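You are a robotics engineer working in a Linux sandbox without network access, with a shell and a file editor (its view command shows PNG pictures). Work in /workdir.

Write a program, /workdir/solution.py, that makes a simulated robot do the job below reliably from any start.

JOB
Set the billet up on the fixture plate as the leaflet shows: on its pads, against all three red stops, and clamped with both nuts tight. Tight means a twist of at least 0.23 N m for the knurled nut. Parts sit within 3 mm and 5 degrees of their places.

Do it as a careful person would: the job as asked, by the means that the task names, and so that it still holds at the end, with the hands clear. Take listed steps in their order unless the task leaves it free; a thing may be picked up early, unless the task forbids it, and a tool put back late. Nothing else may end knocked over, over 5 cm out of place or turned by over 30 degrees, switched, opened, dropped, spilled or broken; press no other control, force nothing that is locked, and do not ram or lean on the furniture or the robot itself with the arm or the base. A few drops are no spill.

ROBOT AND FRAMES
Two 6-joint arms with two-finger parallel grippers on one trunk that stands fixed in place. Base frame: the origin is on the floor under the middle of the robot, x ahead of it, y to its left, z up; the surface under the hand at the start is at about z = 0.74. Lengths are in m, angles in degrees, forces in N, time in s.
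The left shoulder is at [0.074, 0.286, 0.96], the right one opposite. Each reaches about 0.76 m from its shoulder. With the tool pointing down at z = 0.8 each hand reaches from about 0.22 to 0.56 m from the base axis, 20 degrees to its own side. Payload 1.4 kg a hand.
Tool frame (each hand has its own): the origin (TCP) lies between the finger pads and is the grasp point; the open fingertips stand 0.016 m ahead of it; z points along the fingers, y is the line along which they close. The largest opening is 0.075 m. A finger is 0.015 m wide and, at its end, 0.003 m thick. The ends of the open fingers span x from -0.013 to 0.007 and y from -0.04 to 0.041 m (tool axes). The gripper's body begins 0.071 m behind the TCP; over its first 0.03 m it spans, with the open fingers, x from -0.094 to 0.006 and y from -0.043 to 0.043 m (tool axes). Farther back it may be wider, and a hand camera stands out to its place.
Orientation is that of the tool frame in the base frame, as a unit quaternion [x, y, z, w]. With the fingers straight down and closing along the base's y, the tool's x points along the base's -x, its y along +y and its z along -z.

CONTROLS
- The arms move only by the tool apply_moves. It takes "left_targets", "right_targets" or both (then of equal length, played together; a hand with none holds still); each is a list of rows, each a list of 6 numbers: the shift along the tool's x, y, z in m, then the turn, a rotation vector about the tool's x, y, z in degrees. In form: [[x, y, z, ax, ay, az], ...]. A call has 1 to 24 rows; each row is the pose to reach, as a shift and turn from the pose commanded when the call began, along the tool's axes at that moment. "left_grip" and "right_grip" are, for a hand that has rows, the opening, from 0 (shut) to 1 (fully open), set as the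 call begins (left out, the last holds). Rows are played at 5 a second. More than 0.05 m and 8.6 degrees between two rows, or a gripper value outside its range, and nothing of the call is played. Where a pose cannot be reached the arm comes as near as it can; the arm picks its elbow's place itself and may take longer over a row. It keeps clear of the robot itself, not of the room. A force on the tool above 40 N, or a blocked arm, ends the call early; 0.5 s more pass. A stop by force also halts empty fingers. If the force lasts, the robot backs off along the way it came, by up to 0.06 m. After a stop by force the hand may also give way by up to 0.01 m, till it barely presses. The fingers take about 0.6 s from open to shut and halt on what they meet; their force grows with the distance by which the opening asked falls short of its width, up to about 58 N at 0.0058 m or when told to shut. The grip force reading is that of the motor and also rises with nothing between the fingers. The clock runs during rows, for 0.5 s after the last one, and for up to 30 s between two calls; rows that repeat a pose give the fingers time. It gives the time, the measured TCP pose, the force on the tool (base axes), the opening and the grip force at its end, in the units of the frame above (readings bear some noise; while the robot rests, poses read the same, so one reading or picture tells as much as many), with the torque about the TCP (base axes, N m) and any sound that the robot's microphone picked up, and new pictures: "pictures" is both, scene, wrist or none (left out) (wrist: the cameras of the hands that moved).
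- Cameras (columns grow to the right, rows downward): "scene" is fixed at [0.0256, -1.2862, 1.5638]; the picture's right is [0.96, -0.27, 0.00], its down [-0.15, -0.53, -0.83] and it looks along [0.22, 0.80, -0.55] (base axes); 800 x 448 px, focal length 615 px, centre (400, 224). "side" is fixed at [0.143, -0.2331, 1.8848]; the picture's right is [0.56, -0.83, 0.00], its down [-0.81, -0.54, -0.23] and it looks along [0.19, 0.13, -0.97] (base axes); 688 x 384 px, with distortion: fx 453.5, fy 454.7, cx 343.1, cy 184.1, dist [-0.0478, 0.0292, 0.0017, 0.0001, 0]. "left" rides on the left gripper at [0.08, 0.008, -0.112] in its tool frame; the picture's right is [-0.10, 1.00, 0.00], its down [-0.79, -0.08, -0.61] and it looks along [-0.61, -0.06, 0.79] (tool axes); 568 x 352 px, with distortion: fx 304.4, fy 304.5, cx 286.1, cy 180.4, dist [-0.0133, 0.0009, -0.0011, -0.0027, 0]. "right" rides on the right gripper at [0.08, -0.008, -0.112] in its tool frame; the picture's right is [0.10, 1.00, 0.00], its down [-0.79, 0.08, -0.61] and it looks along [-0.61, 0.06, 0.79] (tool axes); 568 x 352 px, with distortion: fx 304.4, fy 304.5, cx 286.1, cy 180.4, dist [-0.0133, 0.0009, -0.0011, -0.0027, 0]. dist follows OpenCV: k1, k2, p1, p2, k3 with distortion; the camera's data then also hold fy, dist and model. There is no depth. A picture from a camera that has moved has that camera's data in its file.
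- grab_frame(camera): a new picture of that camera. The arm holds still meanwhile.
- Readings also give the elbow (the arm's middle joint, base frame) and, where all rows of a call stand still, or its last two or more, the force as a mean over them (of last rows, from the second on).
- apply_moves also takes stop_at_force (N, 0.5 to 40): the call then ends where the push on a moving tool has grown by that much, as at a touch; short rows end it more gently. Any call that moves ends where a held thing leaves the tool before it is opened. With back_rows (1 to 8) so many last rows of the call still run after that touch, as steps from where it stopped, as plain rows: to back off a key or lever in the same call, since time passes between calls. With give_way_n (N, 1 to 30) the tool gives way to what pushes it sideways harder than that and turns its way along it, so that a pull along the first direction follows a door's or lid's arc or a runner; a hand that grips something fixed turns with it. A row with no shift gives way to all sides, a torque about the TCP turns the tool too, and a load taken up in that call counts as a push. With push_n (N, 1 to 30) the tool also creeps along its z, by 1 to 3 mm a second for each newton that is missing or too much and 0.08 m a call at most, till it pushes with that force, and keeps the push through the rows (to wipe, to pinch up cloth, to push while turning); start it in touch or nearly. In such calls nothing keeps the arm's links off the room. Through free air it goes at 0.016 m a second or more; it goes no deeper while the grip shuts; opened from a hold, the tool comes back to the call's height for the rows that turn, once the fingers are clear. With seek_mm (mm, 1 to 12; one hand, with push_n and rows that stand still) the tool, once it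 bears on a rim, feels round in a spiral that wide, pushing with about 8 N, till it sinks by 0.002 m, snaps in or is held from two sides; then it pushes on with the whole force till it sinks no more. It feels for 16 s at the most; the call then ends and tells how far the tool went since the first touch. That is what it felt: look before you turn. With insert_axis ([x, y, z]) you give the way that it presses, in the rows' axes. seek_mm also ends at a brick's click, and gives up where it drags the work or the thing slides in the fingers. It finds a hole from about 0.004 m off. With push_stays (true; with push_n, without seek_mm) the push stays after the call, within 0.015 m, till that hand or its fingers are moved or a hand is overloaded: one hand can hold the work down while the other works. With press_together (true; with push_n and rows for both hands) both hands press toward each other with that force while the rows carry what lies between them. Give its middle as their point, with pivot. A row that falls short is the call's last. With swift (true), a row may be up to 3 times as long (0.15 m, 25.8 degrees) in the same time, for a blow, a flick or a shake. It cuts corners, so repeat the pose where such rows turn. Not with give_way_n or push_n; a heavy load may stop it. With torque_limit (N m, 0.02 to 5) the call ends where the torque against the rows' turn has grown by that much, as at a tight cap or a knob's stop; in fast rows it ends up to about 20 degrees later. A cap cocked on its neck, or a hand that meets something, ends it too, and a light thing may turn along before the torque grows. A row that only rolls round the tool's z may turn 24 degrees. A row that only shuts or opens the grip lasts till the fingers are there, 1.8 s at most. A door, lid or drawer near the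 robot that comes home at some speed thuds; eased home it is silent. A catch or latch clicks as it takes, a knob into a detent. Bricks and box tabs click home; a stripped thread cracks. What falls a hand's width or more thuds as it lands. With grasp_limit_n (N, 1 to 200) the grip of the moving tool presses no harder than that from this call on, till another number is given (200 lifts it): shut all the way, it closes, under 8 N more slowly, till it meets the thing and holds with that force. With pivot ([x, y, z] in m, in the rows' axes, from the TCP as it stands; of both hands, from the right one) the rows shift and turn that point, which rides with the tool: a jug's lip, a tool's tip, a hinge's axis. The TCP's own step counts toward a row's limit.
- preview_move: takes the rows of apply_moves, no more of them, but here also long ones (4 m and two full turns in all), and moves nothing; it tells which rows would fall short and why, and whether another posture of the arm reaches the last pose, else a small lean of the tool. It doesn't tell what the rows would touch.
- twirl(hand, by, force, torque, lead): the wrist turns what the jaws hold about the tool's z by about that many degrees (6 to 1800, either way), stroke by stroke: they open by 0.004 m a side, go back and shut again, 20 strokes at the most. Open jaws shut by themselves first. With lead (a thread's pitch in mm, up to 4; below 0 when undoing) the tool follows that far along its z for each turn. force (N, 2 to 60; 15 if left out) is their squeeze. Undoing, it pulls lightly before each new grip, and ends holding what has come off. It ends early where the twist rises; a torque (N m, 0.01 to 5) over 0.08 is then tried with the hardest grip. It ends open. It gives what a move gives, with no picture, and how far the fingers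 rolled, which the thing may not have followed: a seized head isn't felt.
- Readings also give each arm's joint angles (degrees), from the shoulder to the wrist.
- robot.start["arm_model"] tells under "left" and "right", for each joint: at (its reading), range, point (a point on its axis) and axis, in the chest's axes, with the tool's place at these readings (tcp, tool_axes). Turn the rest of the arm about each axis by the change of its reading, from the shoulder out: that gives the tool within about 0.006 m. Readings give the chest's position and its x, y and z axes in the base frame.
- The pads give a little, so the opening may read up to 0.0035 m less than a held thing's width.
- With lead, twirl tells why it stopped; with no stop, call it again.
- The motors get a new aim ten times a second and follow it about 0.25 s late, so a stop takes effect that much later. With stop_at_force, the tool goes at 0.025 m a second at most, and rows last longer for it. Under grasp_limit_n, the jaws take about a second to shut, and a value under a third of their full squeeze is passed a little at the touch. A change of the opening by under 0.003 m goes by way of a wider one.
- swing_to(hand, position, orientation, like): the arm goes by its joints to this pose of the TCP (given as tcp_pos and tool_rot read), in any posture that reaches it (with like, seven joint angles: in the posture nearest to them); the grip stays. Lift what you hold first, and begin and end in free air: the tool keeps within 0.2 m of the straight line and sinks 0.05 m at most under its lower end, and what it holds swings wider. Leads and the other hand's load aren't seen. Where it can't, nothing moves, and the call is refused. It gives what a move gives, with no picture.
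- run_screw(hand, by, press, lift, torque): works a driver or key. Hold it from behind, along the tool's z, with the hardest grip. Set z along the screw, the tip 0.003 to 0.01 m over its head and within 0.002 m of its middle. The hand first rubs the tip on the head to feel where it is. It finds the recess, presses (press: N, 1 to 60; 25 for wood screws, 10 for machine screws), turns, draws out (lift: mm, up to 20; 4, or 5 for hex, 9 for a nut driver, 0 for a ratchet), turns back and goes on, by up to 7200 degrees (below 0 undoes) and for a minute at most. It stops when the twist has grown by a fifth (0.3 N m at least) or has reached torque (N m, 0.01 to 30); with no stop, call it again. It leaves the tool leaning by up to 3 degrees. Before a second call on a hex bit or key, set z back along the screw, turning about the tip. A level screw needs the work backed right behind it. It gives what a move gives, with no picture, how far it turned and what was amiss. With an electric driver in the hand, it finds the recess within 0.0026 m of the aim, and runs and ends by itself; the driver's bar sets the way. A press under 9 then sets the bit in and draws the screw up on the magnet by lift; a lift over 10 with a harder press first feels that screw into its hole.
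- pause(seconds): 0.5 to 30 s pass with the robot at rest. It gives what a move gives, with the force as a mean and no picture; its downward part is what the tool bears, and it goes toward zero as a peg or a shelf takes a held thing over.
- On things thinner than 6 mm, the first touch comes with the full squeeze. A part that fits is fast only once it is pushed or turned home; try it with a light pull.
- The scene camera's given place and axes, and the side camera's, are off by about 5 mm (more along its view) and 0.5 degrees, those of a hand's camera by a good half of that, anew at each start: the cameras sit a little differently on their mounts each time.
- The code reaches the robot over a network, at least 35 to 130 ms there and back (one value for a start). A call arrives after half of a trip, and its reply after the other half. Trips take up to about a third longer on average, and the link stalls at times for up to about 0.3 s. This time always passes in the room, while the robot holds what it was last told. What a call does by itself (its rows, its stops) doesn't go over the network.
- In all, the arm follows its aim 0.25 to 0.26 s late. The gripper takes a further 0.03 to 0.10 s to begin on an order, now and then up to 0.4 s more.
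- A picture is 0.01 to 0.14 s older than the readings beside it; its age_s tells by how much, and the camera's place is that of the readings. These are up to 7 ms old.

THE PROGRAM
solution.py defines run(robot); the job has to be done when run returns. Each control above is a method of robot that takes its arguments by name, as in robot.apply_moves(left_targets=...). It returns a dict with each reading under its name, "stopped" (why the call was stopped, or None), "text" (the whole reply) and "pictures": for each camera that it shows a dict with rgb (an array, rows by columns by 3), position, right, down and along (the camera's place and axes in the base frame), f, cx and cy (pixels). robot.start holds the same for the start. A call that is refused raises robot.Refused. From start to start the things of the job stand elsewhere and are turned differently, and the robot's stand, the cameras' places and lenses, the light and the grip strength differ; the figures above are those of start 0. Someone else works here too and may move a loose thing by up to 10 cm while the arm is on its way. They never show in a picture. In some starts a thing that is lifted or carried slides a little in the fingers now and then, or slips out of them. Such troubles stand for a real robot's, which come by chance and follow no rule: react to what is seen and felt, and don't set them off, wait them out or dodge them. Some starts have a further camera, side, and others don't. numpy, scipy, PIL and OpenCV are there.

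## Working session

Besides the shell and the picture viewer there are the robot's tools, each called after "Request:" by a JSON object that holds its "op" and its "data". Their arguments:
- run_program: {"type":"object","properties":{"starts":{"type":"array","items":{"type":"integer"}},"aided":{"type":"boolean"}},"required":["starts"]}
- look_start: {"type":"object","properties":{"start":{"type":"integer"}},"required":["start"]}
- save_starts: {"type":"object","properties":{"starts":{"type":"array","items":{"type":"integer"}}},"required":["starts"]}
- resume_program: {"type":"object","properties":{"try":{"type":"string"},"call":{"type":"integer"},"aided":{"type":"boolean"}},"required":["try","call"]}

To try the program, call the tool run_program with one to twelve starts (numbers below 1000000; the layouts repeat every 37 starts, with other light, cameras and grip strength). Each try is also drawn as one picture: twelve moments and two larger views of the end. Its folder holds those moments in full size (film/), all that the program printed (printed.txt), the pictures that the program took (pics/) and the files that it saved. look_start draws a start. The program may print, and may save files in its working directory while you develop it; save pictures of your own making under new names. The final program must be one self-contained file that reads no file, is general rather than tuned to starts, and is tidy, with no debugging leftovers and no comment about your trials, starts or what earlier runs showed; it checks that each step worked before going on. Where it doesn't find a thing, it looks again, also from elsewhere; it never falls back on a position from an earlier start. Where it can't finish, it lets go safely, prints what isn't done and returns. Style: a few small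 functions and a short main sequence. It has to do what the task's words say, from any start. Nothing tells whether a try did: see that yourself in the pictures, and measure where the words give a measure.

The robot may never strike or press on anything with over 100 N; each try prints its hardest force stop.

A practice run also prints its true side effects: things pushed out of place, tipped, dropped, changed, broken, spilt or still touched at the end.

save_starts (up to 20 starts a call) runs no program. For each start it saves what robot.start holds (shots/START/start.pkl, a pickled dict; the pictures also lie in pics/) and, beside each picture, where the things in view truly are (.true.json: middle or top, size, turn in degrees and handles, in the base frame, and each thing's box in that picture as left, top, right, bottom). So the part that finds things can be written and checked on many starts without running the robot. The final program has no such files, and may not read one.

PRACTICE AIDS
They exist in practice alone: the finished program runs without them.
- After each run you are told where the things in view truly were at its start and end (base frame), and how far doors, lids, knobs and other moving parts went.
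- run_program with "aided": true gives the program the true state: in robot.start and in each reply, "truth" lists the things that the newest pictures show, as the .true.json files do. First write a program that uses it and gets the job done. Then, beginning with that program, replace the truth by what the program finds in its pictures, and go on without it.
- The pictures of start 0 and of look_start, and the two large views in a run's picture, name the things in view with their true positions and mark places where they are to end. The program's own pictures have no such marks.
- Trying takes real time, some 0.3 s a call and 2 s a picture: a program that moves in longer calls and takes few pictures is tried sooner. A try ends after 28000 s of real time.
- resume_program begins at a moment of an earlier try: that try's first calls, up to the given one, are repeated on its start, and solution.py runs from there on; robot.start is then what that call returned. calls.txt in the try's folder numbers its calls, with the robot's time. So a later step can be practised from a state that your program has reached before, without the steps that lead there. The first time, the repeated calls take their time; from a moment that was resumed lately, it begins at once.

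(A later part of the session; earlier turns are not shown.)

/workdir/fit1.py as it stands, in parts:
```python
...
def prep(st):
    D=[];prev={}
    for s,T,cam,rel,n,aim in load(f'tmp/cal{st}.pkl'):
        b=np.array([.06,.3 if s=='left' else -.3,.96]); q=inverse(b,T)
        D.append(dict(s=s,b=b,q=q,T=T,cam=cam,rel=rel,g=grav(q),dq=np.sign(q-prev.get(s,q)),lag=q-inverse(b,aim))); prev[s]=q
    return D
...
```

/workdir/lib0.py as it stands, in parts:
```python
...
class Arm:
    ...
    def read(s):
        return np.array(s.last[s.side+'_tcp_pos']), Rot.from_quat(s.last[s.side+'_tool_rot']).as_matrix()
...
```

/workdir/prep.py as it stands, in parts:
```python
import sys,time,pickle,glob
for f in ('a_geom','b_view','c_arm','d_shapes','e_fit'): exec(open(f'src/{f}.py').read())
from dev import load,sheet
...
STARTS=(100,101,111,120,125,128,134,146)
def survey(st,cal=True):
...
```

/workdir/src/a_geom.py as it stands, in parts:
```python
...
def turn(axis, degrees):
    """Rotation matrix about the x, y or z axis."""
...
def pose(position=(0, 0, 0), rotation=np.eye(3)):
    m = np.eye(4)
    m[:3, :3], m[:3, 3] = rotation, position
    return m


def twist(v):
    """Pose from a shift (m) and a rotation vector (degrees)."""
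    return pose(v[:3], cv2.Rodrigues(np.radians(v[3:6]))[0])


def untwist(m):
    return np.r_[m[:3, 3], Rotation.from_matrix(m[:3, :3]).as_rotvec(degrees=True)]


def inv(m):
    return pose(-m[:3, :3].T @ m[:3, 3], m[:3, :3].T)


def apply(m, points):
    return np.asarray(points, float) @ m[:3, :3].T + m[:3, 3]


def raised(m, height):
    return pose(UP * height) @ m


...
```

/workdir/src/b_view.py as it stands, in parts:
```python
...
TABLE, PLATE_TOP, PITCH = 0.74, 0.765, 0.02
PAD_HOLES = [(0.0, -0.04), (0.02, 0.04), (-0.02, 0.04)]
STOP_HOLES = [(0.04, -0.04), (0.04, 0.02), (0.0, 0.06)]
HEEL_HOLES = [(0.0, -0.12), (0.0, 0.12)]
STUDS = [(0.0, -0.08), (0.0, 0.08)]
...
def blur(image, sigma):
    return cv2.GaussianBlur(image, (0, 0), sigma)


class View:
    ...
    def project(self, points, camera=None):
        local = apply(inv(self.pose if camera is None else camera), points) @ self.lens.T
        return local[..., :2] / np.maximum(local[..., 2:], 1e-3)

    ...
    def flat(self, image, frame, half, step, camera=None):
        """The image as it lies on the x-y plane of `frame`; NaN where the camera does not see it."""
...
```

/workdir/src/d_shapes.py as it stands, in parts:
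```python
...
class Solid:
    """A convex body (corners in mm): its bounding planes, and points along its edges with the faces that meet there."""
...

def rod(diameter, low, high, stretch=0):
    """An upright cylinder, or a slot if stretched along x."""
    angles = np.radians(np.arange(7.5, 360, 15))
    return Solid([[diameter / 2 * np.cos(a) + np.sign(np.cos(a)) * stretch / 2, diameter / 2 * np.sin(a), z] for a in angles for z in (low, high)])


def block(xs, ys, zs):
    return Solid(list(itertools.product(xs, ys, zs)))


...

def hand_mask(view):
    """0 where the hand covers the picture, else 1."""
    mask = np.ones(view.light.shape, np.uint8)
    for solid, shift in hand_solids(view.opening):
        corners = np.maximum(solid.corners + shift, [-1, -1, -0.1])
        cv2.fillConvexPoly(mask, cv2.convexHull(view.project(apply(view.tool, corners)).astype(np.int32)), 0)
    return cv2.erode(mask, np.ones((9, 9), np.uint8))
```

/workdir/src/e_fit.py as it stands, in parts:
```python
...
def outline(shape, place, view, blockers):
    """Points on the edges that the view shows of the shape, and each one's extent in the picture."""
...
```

```bash
cd /workdir && cat > src/f_parts.py <<'E'


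# ---------------------------------------------------------------- the parts and their seats

class Kind:
    """A kind of part; its frame is at the middle of its underside. Sizes are given in mm.

    width: between the fingers; low: height of the fingertips on it; middle: where along its x it is gripped;
    entry: how far over its seat it first has to fit; seats: x, y, z and turn on the plate.
    """

    def __init__(self, name, shape, width, low, entry, seats, spins=range(0, 360, 15), middle=0, squeeze=25):
        self.name, self.shape, self.spins, self.squeeze = name, shape, spins, squeeze
        self.width, self.low, self.entry, self.middle = np.array([width, low, entry, middle]) / 1000
        self.seats = [pose([x, y, z / 1000], turn("z", yaw)) for x, y, z, yaw in seats]
        self.height = max(solid.corners[:, 2].max() for solid in shape)
        self.round = len(spins) > 2


def peg(name, width, height, low, holes):
    return Kind(name, [rod(8, 0, 13), rod(width, 13, height)], width, low, 13, [(*hole, -13, 0) for hole in holes])


STRAP_SIDE = [(-47, 0), (47, 0), (47, 4.5), (32.5, 12), (-47, 12)]
PAD = peg("pad", 16, 27, 17, PAD_HOLES)
STOP = peg("stop", 16, 45, 28, STOP_HOLES)
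PILLAR = peg("heel pillar", 20, 57, 39, HEEL_HOLES)
BILLET = Kind("billet", [block((-52, 52), (-28, 28), (0, 30))], 56, 14, 18, [(0.004, 0, 14, 90)], (0, 180), squeeze=58)
STRAP = Kind("strap", [Solid([(x, y, z) for x, z in STRAP_SIDE for y in (-13, 13)]), rod(9, 12, 12.1, 4, 5.5)], 26, 2.5, 26,
             [(0, -0.0855, 44, 90), (0, 0.0855, 44, -90)], (0,), middle=-5, squeeze=40)
WASHER = Kind("washer", [rod(23, 0, 5), rod(9.5, 5, 5.1)], 23, -2, 14, [(*stud, 56, 0) for stud in STUDS])
NUT = Kind("nut", [rod(16, 0, 10), rod(29.5, 10, 20), rod(8.5, 20, 20.1)], 29.5, 8, 9, [(*stud, 61, 0) for stud in STUDS])
PEGS = PAD, STOP, PILLAR
STEPS = PAD, STOP, BILLET, PILLAR, STRAP, WASHER, NUT

RACK = Kind("rack", [block((-70, 70), (-70, 70), (0, 20))], 140, 0, 0, [(x, y, 7, 0) for x in (-0.05, 0, 0.05) for y in (-0.05, 0, 0.05)], (0, 180))
STAND = Kind("washer stand", [block((-50, 50), (-22, 22), (0, 6))], 44, 0, 0, [(x, 0, 18, 0) for x in (-0.028, 0.028)], (0, 180))
FIXTURE = [block((-75, 75), (-155, 155), (-25, 0))] + [rod(size, 0, top, 0, 0, 1000 * y) for _, y in STUDS for size, top in ((15, 7), (8, 70))]
LEAFLET = Solid([(x, y, z) for x, z in ((0, 0), (160, 280), (300, 0)) for y in (-195, 195)])
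BEAM = block((-100, 168), (-500, 500), (600, 853))
E
python - <<'E'
s=open('src/d_shapes.py').read()
a=s.index('def rod('); b=s.index('def block(')
s=s[:a]+'''def rod(diameter, low, high, stretch=0, x=0, y=0):
    """An upright cylinder at x, y, or a slot if stretched along x."""
    ring = [(np.cos(a), np.sin(a)) for a in np.radians(np.arange(7.5, 360, 15))]
    return Solid([(x + (diameter * c + stretch * np.sign(c)) / 2, y + diameter * s / 2, z) for c, s in ring for z in (low, high)])


'''+s[b:]
open('src/d_shapes.py','w').write(s)
E
sed -i "s/'d_shapes','e_fit')/'d_shapes','e_fit','f_parts')/" prep.py
cat >> src/x_exp.py <<'E'
def truth_place(t):
    K={'rest pad':PAD,'stop pin':STOP,'heel pillar':PILLAR,'flat billet':BILLET,'strap clamp':STRAP,'clamp washer':WASHER,'knurled nut':NUT,'locator rack':RACK,'washer stand':STAND}[t['name']]
    c=np.array(t['centre'])
    if K is STAND: return K,pose([*c[:2],.74],turn('z',t['yaw']))
    R=turn('z',t['yaw'])@turn('y',0 if t['tilt']<30 else 90 if t['tilt']<130 else 180)
    p=c-R[:,2]*K.height/2
    if t['tilt']<30: p[2]=.758 if K is WASHER and p[2]>.755 else .747 if .744<p[2]<.749 else .74 if p[2]<.744 else p[2]
    return K,pose(p,R)
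E
cat >> prep.py <<'E'
E
sed -i "s/^from dev import load,sheet/from dev import load,sheet,overlay\nexec(open('src\/x_exp.py').read())/" prep.py
cat > tmp/m4.py <<'E'
from prep import *
Z={};D={}
for st in STARTS:
    arms,V,P,T=survey(st)
    ref={}
    for A in arms:
        X=np.concatenate([np.dstack([v.light,v.green,v.warm])[10:120:8,100:460:8].reshape(-1,3) for v in V if v.arm is A and v.tag=='survey'])
        X=X[X[:,1]>np.median(X[:,1])-.03]; ref[A]=np.median(X,0)
    print(st,*ref.values())
    for t in T:
        K,pl=truth_place(t)
        if t['tilt']>30: continue
        top=apply(pl,[0,0,K.height])
        A=arms[int(top[1]>-.05)]
        vs=[v for v in V if v.arm is A and len(outline(K.shape,pl,v,())[0])>=.9*len(outline(K.shape,pl,v,())[0]) and (lambda uv:0<=uv[0]<568 and 0<=uv[1]<352 and hand_mask(v)[int(uv[1]),int(uv[0])])(v.project(top))]
        vs=sorted(vs,key=lambda v:np.linalg.norm(v.pose[:3,3]-top))[:4]
        if K is STRAP: pl=max([fit(K.shape,pl@pose(rotation=turn('z',a)),vs[:2],[.012,.012,0,0,0,4]) for a in(0,180)],key=lambda f:f[1])[0]
        F=[fit(K.shape,pl,[v],[.014,.014,0,0,0,0 if K.round else 3]) for v in vs]
        D.setdefault(K.name,[]).append((np.median([f[0][:2,3] for f in F],0)-pl[:2,3],np.std([f[0][:2,3] for f in F],0),[f[1] for f in F]))
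        for v,(p,s) in zip(vs,F):
            r={NUT:.009,WASHER:.008,STRAP:.009,RACK:.025,STAND:.012}.get(K,.003)
            uv=v.project(apply(p,[[0,r,K.height],[0,-r,K.height]])).round().astype(int).clip(0,[567,351])
            c=np.dstack([v.light,v.green,v.warm])[uv[:,1],uv[:,0]].mean(0)-ref[A]; Z.setdefault(K.name,[]).append(c)
            if K in PEGS:
                e=v.pose[:3,3]-top; e[2]=0; uv=v.project(apply(p,[0,0,K.height/2+.0065])+e/np.linalg.norm(e)*K.width/2).round().astype(int).clip(0,[567,351])
                Z.setdefault(K.name+' side',[]).append(np.dstack([v.light,v.green,v.warm])[uv[1],uv[0]]-ref[A])
for k,z in Z.items(): print(f'{k:18}',*[np.percentile(np.array(z)[:,i],[3,15,50,85,97]) for i in range(3)])
for k,d in D.items(): print(f'{k:18}','err',np.percentile([np.hypot(*a[0])*1000 for a in d],[50,90,100]),'spread',np.percentile([np.hypot(*a[1])*1000 for a in d],[50,90,100]),'score',np.percentile(sum([a[2] for a in d],[]),[3,15,50,85]))
E
time python - < tmp/m4.py 2>&1 | tail -40
```

```text
100 [5.02 0.12 0.  ] [4.95 0.12 0.01]
101 [ 5.04  0.11 -0.03] [ 4.86  0.13 -0.07]
111 [5.04 0.11 0.07] [4.93 0.11 0.07]
Traceback (most recent call last):
  File "<stdin>", line 11, in <module>
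  File "<string>", line 57, in truth_place
KeyError: 'leaflet'
real	0m8.035s
user	0m7.739s
sys	0m0.756s
```

```bash
cd /workdir && sed -i "s/^        K,pl=truth_place(t)/        if t['name']=='leaflet': print(t); continue\n        K,pl=truth_place(t)/" tmp/m4.py && time python - < tmp/m4.py 2>&1 | tail -40
```

```text
100 [5.02 0.12 0.  ] [4.95 0.12 0.01]
101 [ 5.04  0.11 -0.03] [ 4.86  0.13 -0.07]
111 [5.04 0.11 0.07] [4.93 0.11 0.07]
{'name': 'leaflet', 'centre': [0.737, -0.181, 0.873], 'size': [0.42, 0.193, 0.265], 'yaw': -91.0, 'tilt': 0, 'foot_top_z': [0.74, 1.005]}
120 [5.27 0.09 0.01] [ 5.08  0.1  -0.01]
125 [4.71 0.12 0.02] [4.63 0.11 0.11]
{'name': 'leaflet', 'centre': [0.701, -0.17, 0.873], 'size': [0.42, 0.193, 0.265], 'yaw': -99.0, 'tilt': 0, 'foot_top_z': [0.74, 1.005]}
128 [ 4.84  0.11 -0.02] [ 4.65  0.12 -0.04]
134 [ 4.97  0.11 -0.08] [ 4.78  0.12 -0.05]
146 [4.88 0.12 0.  ] [4.91 0.11 0.01]
pad                [-0.45 -0.29  0.02  0.46  0.57] [0.01 0.15 0.2  0.22 0.23] [0.21 0.61 1.06 1.09 1.11]
pad side           [-1.   -0.78 -0.65 -0.43 -0.31] [0.08 0.15 0.24 0.3  0.34] [0.52 0.67 0.91 1.06 1.27]
stop               [-1.03 -0.77 -0.58 -0.28 -0.05] [-0.64 -0.63 -0.61 -0.55  0.01] [0.01 1.17 1.39 1.45 1.48]
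stop side          [-1.51 -1.35 -1.15 -0.86 -0.09] [-0.64 -0.55 -0.49 -0.38  0.01] [0.01 0.9  1.32 1.42 1.49]
heel pillar        [-0.26 -0.04  0.09  0.25  0.83] [-0.12 -0.12 -0.11 -0.1   0.01] [-0.06 -0.01  0.    0.02  0.05]
heel pillar side   [-0.56 -0.4  -0.27 -0.16  0.01] [-0.11 -0.04 -0.    0.01  0.03] [-0.07 -0.05 -0.03  0.02  0.07]
billet             [-0.1   0.11  0.25  0.46  0.72] [-0.12 -0.11 -0.11 -0.11 -0.1 ] [-0.01  0.01  0.02  0.03  0.03]
strap              [-0.96 -0.86 -0.64 -0.4  -0.25] [-0.15 -0.15 -0.14 -0.13 -0.11] [-0.1  -0.1  -0.09 -0.08 -0.06]
washer             [-0.28 -0.09  0.07  0.22  0.35] [-0.12 -0.11 -0.11 -0.08  0.  ] [-0.04 -0.03 -0.02  0.02  0.15]
nut                [-0.82 -0.44 -0.22  0.12  0.26] [0.07 0.16 0.2  0.22 0.23] [0.51 0.85 1.04 1.08 1.1 ]
rack               [0.06 0.21 0.34 0.41 0.48] [-0.07 -0.07 -0.06 -0.05 -0.04] [0.21 0.24 0.25 0.26 0.28]
washer stand       [0.1  0.15 0.25 0.33 0.36] [-0.08 -0.06 -0.05 -0.05 -0.03] [0.12 0.19 0.25 0.26 0.27]
pad                err [ 5.63 12.09 16.29] spread [2.23 4.48 5.  ] score [1.28 1.47 1.75 1.93]
stop               err [ 7.12 12.5  18.53] spread [1.94 5.73 8.68] score [0.49 1.69 1.87 2.2 ]
heel pillar        err [ 7.06 12.38 13.44] spread [ 2.07  4.61 11.7 ] score [0.27 0.65 1.01 1.32]
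billet             err [ 7.33 13.84 14.47] spread [1.95 3.51 3.77] score [0.71 0.95 1.37 1.79]
strap              err [ 0.79  9.52 15.09] spread [2.38 4.3  6.41] score [0.77 1.3  1.73 1.87]
washer             err [ 8.27 17.44 19.8 ] spread [ 3.12  8.5  13.06] score [0.18 0.71 1.31 1.5 ]
nut                err [ 7.66 17.77 19.77] spread [2.21 3.15 3.93] score [0.32 1.45 2.03 2.15]
rack               err [ 5.69 12.53 16.23] spread [2.56 3.86 4.08] score [1.34 1.59 1.83 1.98]
washer stand       err [ 7.15 16.18 19.1 ] spread [2.97 4.5  4.76] score [1.   1.28 1.55 1.64]
real	0m14.053s
user	0m14.021s
sys	0m0.975s
```

```bash
cd /workdir && python - <<'E'
s=open('src/f_parts.py').read()
s=s.replace("LEAFLET = Solid([(x, y, z) for x, z in ((0, 0), (160, 280), (300, 0)) for y in (-195, 195)])","LEAFLET = Solid([(x, y, z) for x, z in ((-30, 0), (125, 270), (200, 0)) for y in (-215, 215)])")
open('src/f_parts.py','w').write(s)
E
cat > src/g_find.py <<'E'


# ---------------------------------------------------------------- finding the parts

class Thing:
    def __init__(self, kind, place, score=0.0):
        self.kind, self.place, self.score, self.seated = kind, place, score, False

    @property
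    def centre(self):
        return apply(self.place, [0, 0, self.kind.height / 2])


def ramp(value, zero, one):
    return np.clip((value - zero) / (one - zero), 0, 1)


def table_colour(views):
    """Light, green and warmth of the table top as one camera shows it."""
    pixels = np.concatenate([np.dstack([v.light, v.green, v.warm])[10:120:8, 100:460:8].reshape(-1, 3) for v in views])
    return np.median(pixels[pixels[:, 1] > np.percentile(pixels[:, 1], 70) - 0.03], axis=0)


def colour_maps(view):
    """How far each pixel has each of the parts' colours; NaN on the hand."""
    light, green, warm = (blur(c, 0.8) - t for c, t in zip((view.light, view.green, view.warm), view.arm.table))
    grey = ramp(green, -0.03, -0.09) * ramp(np.abs(warm + 0.02), 0.22, 0.14)
    maps = {"yellow": ramp(warm, 0.3, 0.55) * ramp(green, -0.15, -0.05), "red": ramp(green, -0.2, -0.35) * ramp(warm, 0.3, 0.6),
            "wood": ramp(np.abs(warm - 0.27), 0.17, 0.1) * ramp(np.abs(green + 0.05), 0.1, 0.06),
            "dark": grey * ramp(light, -0.1, -0.4), "grey": grey, "pale": ramp(green, -0.03, -0.07)}
    return {name: np.where(hand_mask(view) > 0, image, np.nan).astype(np.float32) for name, image in maps.items()}


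def mosaic(views, colour, centre, half, step):
    """A map of one colour on the level of `centre`, mostly from the views that are nearest."""
    total = weights = 0
    x, y = (np.linspace(c - h, c + h, round(2 * h / step) + 1, dtype=np.float32) for c, h in zip(centre, half))
    for view in views:
        if not hasattr(view, "colours"):
            view.colours = colour_maps(view)
        image, eye = view.flat(view.colours[colour], pose(centre), half, step), view.pose[:3, 3].astype(np.float32)
        weight = np.isfinite(image) / ((x[:, None] - eye[0]) ** 2 + (y - eye[1]) ** 2 + 0.06) ** 4
        total, weights = total + weight * np.nan_to_num(image), weights + weight
    return total / (weights + 1)


def patches(views, colour, size, centre, half, count, least=0.2):
    """The best matches for a level patch of that colour and size, with their strength."""
    step, band = 0.002, 0.004 + min(size) / 6
    image, n = mosaic(views, colour, centre, half, step), round((np.hypot(*size) / 2 + band) / step)
    grid, yaws, matches = np.dstack(np.mgrid[-n:n + 1, -n:n + 1]) * step, range(0, 180, 6) if max(size) > 0.03 else [0], []
    for yaw in yaws:
        beyond = np.max(np.abs(grid @ turn("z", yaw)[:2, :2]) - np.divide(size, 2), axis=2) if len(yaws) > 1 else np.linalg.norm(grid, axis=2) - size[0] / 2
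        inside, around = beyond < 0, (beyond > step / 2) & (beyond < band + step / 2)
        matches.append(cv2.filter2D(image, -1, inside / inside.sum() - around / around.sum()))
    best, found = np.max(matches, axis=0), []
    while len(found) < count and best.max() > least:
        i, j = np.unravel_index(best.argmax(), best.shape)
        yaw = yaws[np.argmax([match[i, j] for match in matches])]
        found.append((best.max(), pose(centre + [i * step - half[0], j * step - half[1], 0], turn("z", yaw))))
        cv2.circle(best, (int(j), int(i)), round((0.5 * size[0] + 0.4 * size[1]) / step), 0, -1)
    return found


def best_views(views, kind, place, count):
    """The nearest views that show the thing clear of the hand."""
    corners, good = apply(place, np.concatenate([solid.corners for solid in kind.shape])), []
    for view in sorted(views, key=lambda v: np.linalg.norm(v.pose[:3, 3] - place[:3, 3])):
        pixels = view.project(corners).astype(np.float32)[None]
        if len(good) < count and cv2.remap(hand_mask(view), pixels, None, cv2.INTER_NEAREST).mean() > (0.8 if kind.round else 0.55):
            good.append(view)
    return good


def examine(kind, place, views):
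    """Fits one guess in each view; it scores by the edges found, where the views agree."""
    views = best_views(views, kind, place, 4)
    if not views:
        return Thing(kind, place)
    spin = 0 if kind.round and abs(place[2, 2]) > 0.7 else 12 if kind.round else 5
    places, scores = zip(*(fit(kind.shape, place, [view], [0.008, 0.008, 0, 0, 0, spin], samples=400) for view in views))
    moves = np.array([untwist(inv(place) @ p) for p in places])
    middle = np.median(moves, axis=0)
    agreement = np.exp(-np.sum((moves - middle)[:, :3] ** 2, axis=1) / 0.008**2)
    return Thing(kind, place @ twist(middle), np.mean(scores * agreement))


def postures(kind, patch, lying, support):
    """The ways in which a part may rest on the support to show that patch."""
    spot = pose([*patch[:2, 3], support], patch[:3, :3])
    if lying:
        head = pose([-(kind.height + 0.013) / 2, 0, kind.width / 2], turn("y", 90))
        return [spot @ pose(rotation=turn("z", yaw)) @ head for yaw in range(0, 360, 24 if kind is PAD else 180)]
    upright = [spot @ pose(rotation=turn("z", yaw)) for yaw in ((0, 180) if kind is STRAP else (0,))]
    return upright + [raised(spot, kind.height) @ pose(rotation=turn("y", 180))] * (kind in (PAD, NUT))


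SIGNS = {  # for each way of resting: lying or not, and the colour, size and height of the patch that it shows
    PAD: [(False, "yellow", (0.016, 0.016), 0.022), (True, "yellow", (0.016, 0.016), 0.008)],
    STOP: [(False, "red", (0.016, 0.016), 0.038), (True, "red", (0.032, 0.016), 0.008)],
    PILLAR: [(False, "grey", (0.02, 0.02), 0.057), (True, "grey", (0.044, 0.016), 0.016)],
    BILLET: [(False, "grey", (0.104, 0.056), 0.03)],
    STRAP: [(False, "dark", (0.094, 0.026), 0.009)],
    WASHER: [(False, "grey", (0.024, 0.024), 0.023)],
    NUT: [(False, "yellow", (0.03, 0.03), 0.017)],
    RACK: [(False, "wood", (0.14, 0.14), 0.02)],
    STAND: [(False, "wood", (0.1, 0.044), 0.006)],
}
E
python - <<'E'
s=open('/workdir/src/d_shapes.py').read()
s=s.replace('def hand_mask(view):','@functools.lru_cache(maxsize=64)\ndef hand_mask(view):')
open('/workdir/src/d_shapes.py','w').write(s)
E
sed -i "s/'e_fit','f_parts')/'e_fit','f_parts','g_find')/" prep.py
cat > tmp/m5.py <<'E'
from prep import *
C=np.array([.51,-.06,0]); H=(.39,.66)
for st in STARTS:
    arms,V,P,T=survey(st)
    for A in arms: A.table=table_colour([v for v in V if v.arm is A and v.tag=='survey'])
    TT=[Thing(*truth_place(t)) for t in T if t['name']!='leaflet']; t0=time.time(); print('==',st)
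    for K in SIGNS:
        out=[]
        for lying,col,size,z in SIGNS[K]:
            for s,patch in patches(V,col,size,C+[0,0,TABLE+z],H,(1 if K in(RACK,STAND,BILLET) else 4)+2):
                th=max([examine(K,p,V) for p in postures(K,patch,lying,TABLE+.018*(K is WASHER))],key=lambda t:t.score)
                n=min(TT,key=lambda t:np.linalg.norm(t.centre-th.centre)); d=np.linalg.norm(n.centre-th.centre)
                out.append((s*th.score,f"{'*' if n.kind is K and d<.022 and abs(n.place[2,2]-th.place[2,2])<.3 else '' if d>.022 else n.kind.name[:3]}{'L' if lying else 'I' if th.place[2,2]<0 else 'U'}{s:.2f}/{th.score:.2f}"))
        print(f'{K.name[:6]:6}',*[o[1] for o in sorted(out)[::-1][:8]])
    print(round(time.time()-t0),'s')
E
time python - < tmp/m5.py 2>&1 | tail -90
```

```text
== 100
pad    *U0.80/1.55 *U0.79/1.46 *U0.74/1.44 padL0.74/0.70 U0.42/1.17 U0.42/1.10 padL0.74/0.56 nutL0.45/0.63
stop   *U0.73/1.81 *L0.89/1.35 *U0.64/1.71 L0.39/0.82 *U0.29/0.72 U0.55/0.25 L0.23/0.60 U0.43/0.30
heel p *U0.91/0.91 *U0.80/0.93 strL0.52/0.50 L0.51/0.48 L0.47/0.49 strL0.49/0.28 wasL0.46/0.25 U0.48/0.23
billet *U0.93/1.14 U0.52/0.46 U0.52/0.32
strap  *U0.83/1.70 *U0.85/1.42 U0.47/0.69 U0.45/0.39 U0.47/0.30 U0.54/0.25
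washer *U0.82/1.35 *U0.79/1.32 U0.53/0.40 U0.51/0.27 U0.49/0.26 U0.58/0.21
nut    *U0.76/1.87 *U0.78/1.52 padI0.47/0.68 padI0.33/0.93 padI0.34/0.65
rack   *U0.91/1.75 U0.21/0.08
washer *U0.68/1.38 U0.48/0.64 U0.49/0.56
10 s
== 101
pad    *U0.89/1.76 *U0.89/1.66 *U0.74/1.51 L0.76/0.65 padL0.75/0.66 U0.41/1.12 nutU0.49/0.85 L0.53/0.78
stop   *U0.72/1.89 *U0.83/1.58 U0.67/1.75 *U0.56/0.78 L0.43/0.90 U0.35/0.96 L0.64/0.40 L0.26/0.88
heel p *U0.88/1.00 L0.54/1.12 U0.69/0.87 strL0.53/0.61 L0.51/0.60 L0.48/0.51 strL0.49/0.49 wasL0.44/0.43
billet U0.95/1.26 U0.52/0.41 U0.50/0.38
strap  U0.90/1.71 U0.80/1.69 U0.35/0.87 U0.35/0.33 U0.37/0.32 U0.45/-0.10
washer U0.84/1.06 wasU0.80/1.03 strU0.63/0.44 U0.57/0.45 U0.54/0.36 strU0.55/0.22
nut    *U0.84/2.17 U0.80/1.77 I0.51/0.85 padI0.40/0.82 padI0.41/0.71 U0.25/0.27
rack   *U0.87/1.76 U0.21/0.03
washer wasU0.72/1.27 U0.49/0.67 U0.49/0.54
10 s
== 111
pad    *U0.67/1.62 *U0.64/1.60 *L0.73/0.90 padU0.62/0.76 padL0.62/0.65 nutU0.45/0.77 nutL0.46/0.65 nutL0.43/0.62
stop   *U0.73/1.57 *U0.63/1.59 *U0.67/1.34 L0.58/0.98 *U0.39/0.71 stoL0.25/0.67 *U0.23/0.61 stoL0.38/0.34
heel p *U0.85/1.02 *U0.59/1.41 U0.52/0.46 L0.61/0.35 U0.56/0.36 L0.56/0.30 L0.55/0.28 L0.55/0.25
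billet *U0.80/1.08 U0.53/0.75 U0.56/0.23
strap  *U0.86/1.64 *U0.85/1.65 U0.48/0.60 U0.51/0.24 U0.48/0.24 U0.60/0.15
washer *U0.84/1.31 *U0.82/1.25 U0.61/0.40 U0.52/0.43 U0.60/0.34 U0.60/0.32
nut    *U0.79/1.88 *U0.78/1.75 padI0.41/0.98 padI0.35/0.68 padI0.29/0.47 I0.26/0.45
rack   *U0.87/1.36
washer *U0.67/1.47 U0.48/0.72 U0.49/0.58
10 s
== 120
pad    *U0.72/1.70 *U0.71/1.25 padL0.78/0.82 *I0.44/0.85 padL0.61/0.60 nutU0.41/0.84 U0.43/0.71 nutI0.44/0.67
stop   *U0.70/1.85 *U0.70/1.82 *U0.63/1.79 stoL0.38/0.43 stoL0.37/0.38 *U0.21/0.54 stoL0.31/0.21 U0.21/0.27
heel p *U0.86/1.19 *U0.72/0.93 L0.54/0.94 L0.53/0.56 L0.49/0.51 L0.46/0.53 strL0.49/0.37 wasL0.46/0.27
billet *U0.93/1.25 U0.51/0.74 U0.52/0.47
strap  *U0.84/1.72 *U0.80/1.54 U0.44/0.43 U0.50/0.22 U0.43/0.16 U0.42/0.01
washer *U0.84/1.16 *U0.85/1.05 U0.58/0.42 U0.50/0.45 U0.61/0.29 U0.52/0.31
nut    *U0.86/1.82 *U0.82/1.84 padI0.42/0.76 padI0.31/0.76 padI0.25/0.43
rack   *U0.88/1.55
washer *U0.71/1.46 U0.48/0.80 U0.46/0.78
8 s
== 125
pad    *U0.81/1.68 *U0.83/1.31 *U0.72/1.10 padL0.67/0.53 padL0.68/0.47 L0.47/0.67 nutL0.44/0.69 U0.57/0.52
stop   *U0.85/1.85 *U0.79/1.07 *U0.59/1.25 L0.56/0.55 *U0.40/0.76 L0.51/0.42 *U0.22/0.76 stoL0.64/0.24
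heel p *U0.78/1.22 *U0.62/1.45 strL0.55/0.54 L0.49/0.52 L0.54/0.38 U0.45/0.37 U0.56/0.26 L0.49/0.27
billet *U0.90/1.59 U0.51/0.73 U0.51/0.48
strap  *U0.91/1.33 *U0.77/1.50 U0.53/0.66 U0.44/0.61 U0.46/0.53 U0.47/0.27
washer *U0.76/1.07 *U0.74/1.09 U0.50/0.39 U0.63/0.28 U0.59/0.20 U0.48/0.08
nut    *U0.85/1.81 *U0.79/1.78 padI0.35/0.74 padI0.37/0.56 padI0.35/0.44 I0.24/0.33
rack   *U0.87/1.56
washer *U0.65/1.38 U0.47/0.75 U0.46/0.55
9 s
== 128
pad    *U0.73/1.21 *U0.78/1.08 *U0.73/1.08 padL0.70/0.57 padL0.75/0.51 nutU0.43/0.83 padL0.49/0.57 nutL0.43/0.64
stop   *U0.76/1.85 *U0.72/1.85 *U0.67/1.49 *U0.21/1.41 stoL0.45/0.53 stoL0.36/0.32 L0.32/0.31 U0.23/0.17
heel p *L0.74/1.09 *U0.68/0.84 L0.51/0.47 L0.52/0.45 strL0.50/0.41 L0.47/0.43 U0.58/0.32 L0.53/0.29
billet *U0.85/1.41 U0.50/0.59 U0.51/0.27
strap  *U0.86/1.55 *U0.88/1.50 U0.43/0.69 U0.43/0.59 U0.36/0.67 U0.35/-0.13
washer *U0.78/1.22 *U0.78/1.03 U0.57/0.37 U0.53/0.24 U0.51/0.24 U0.62/0.15
nut    *U0.76/1.79 *U0.81/1.43 padI0.45/0.71 padI0.38/0.56 padI0.38/0.49 U0.24/0.32
rack   *U0.83/1.44 U0.22/0.09
washer *U0.64/1.12 U0.48/0.40 U0.48/0.35
10 s
== 134
pad    *U0.80/1.72 *U0.84/1.62 *U0.84/1.24 padL0.78/0.88 padL0.80/0.76 padL0.75/0.80 U0.45/1.13 nutI0.46/0.75
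stop   *U0.74/1.84 *U0.70/1.83 *U0.67/1.89 stoL0.37/0.72 stoL0.39/0.51 L0.36/0.54 *U0.26/0.64 stoL0.23/0.36
heel p *U0.89/1.15 strL0.54/0.96 strL0.53/0.69 L0.48/0.72 *U0.44/0.76 L0.47/0.54 U0.46/0.43 L0.48/0.34
billet *U0.91/1.30 U0.52/0.39 U0.52/0.38
strap  *U0.85/1.86 *U0.82/1.76 U0.38/1.03 U0.37/0.39 U0.39/0.22 U0.37/0.01
washer *U0.90/1.30 *U0.89/1.31 U0.58/0.59 U0.54/0.46 U0.53/0.38 U0.52/0.36
nut    *U0.83/1.95 *U0.81/1.98 padI0.42/0.95 padI0.43/0.86 padI0.41/0.63
rack   *U0.87/1.78 wasU0.20/0.03
washer *U0.73/1.47 U0.48/0.67 U0.48/0.55
9 s
== 146
pad    *U0.90/1.95 *U0.80/1.55 *U0.68/1.73 padL0.61/0.83 padL0.76/0.53 U0.40/0.94 padL0.64/0.55 nutU0.40/0.74
stop   *U0.88/2.01 *U0.73/1.74 *U0.72/1.76 L0.46/0.81 *U0.27/1.19 *U0.33/0.69 stoL0.49/0.39 stoL0.45/0.33
heel p *U0.93/1.02 *L0.87/0.99 wasL0.46/0.41 L0.52/0.35 L0.47/0.37 strL0.50/0.32 U0.41/0.36 wasL0.47/0.27
billet *U0.90/1.69 U0.52/0.78 U0.52/0.46
strap  *U0.72/1.56 *U0.66/1.64 U0.47/0.78 U0.50/0.27 U0.51/0.25 U0.50/0.20
washer *U0.82/1.45 *U0.80/1.35 U0.49/0.44 U0.57/0.32 U0.50/0.30 heeU0.50/0.20
nut    *U0.83/1.79 *U0.72/1.92 padI0.34/0.94 padI0.37/0.65 padI0.31/0.58
rack   *U0.90/1.60
washer *U0.65/1.27 U0.49/0.64 U0.49/0.60
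9 s
real	1m17.831s
user	1m21.316s
sys	0m3.062s
```

```bash
cd /workdir && ls && ls src tmp runs && wc -l src/*
```

```text
an1.py
an2.py
an3.py
an4.py
an5.py
an6.py
dev.py
fit0.py
fit1.py
fit2.py
kin0.py
lib0.py
mk.py
pics
plate0.py
prep.py
runs
shots
solution.py
src
start0
t1.py
tmp
runs:
002_start1
004_start0
005_start0
006_start0
006_start37
006_start74
007_start0
008_start13
008_start2
008_start23
008_start7
009_start1
009_start3
010_start3
011_start3
012_start3
013_start3
014_start100
014_start101
015_start111
015_start120
015_start125
015_start128
015_start134
015_start146
016_start3
017_start3

src:
a_geom.py
b_view.py
c_arm.py
d_shapes.py
e_fit.py
f_parts.py
g_find.py
x_basic.py
x_exp.py

tmp:
a.png
an7.py
b.png
cal0.pkl
cal13.pkl
cal2.pkl
cal23.pkl
cal37.pkl
cal7.pkl
cal74.pkl
cov.py
e1.py
e2.py
e3.py
e4.py
e5.py
e6.py
e7.py
fingers.pkl
m1.py
m2.py
m3.py
m4.py
m5.py
plates.pkl
scenes0.png
scenes12.png
scenes18.png
scenes24.png
scenes30.png
scenes6.png
sv100.pkl
sv101.pkl
sv111.pkl
sv120.pkl
sv125.pkl
sv128.pkl
sv134.pkl
sv146.pkl
   94 src/a_geom.py
  113 src/b_view.py
  172 src/c_arm.py
   59 src/d_shapes.py
   45 src/e_fit.py
   40 src/f_parts.py
  108 src/g_find.py
   37 src/x_basic.py
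   63 src/x_exp.py
  731 total
```

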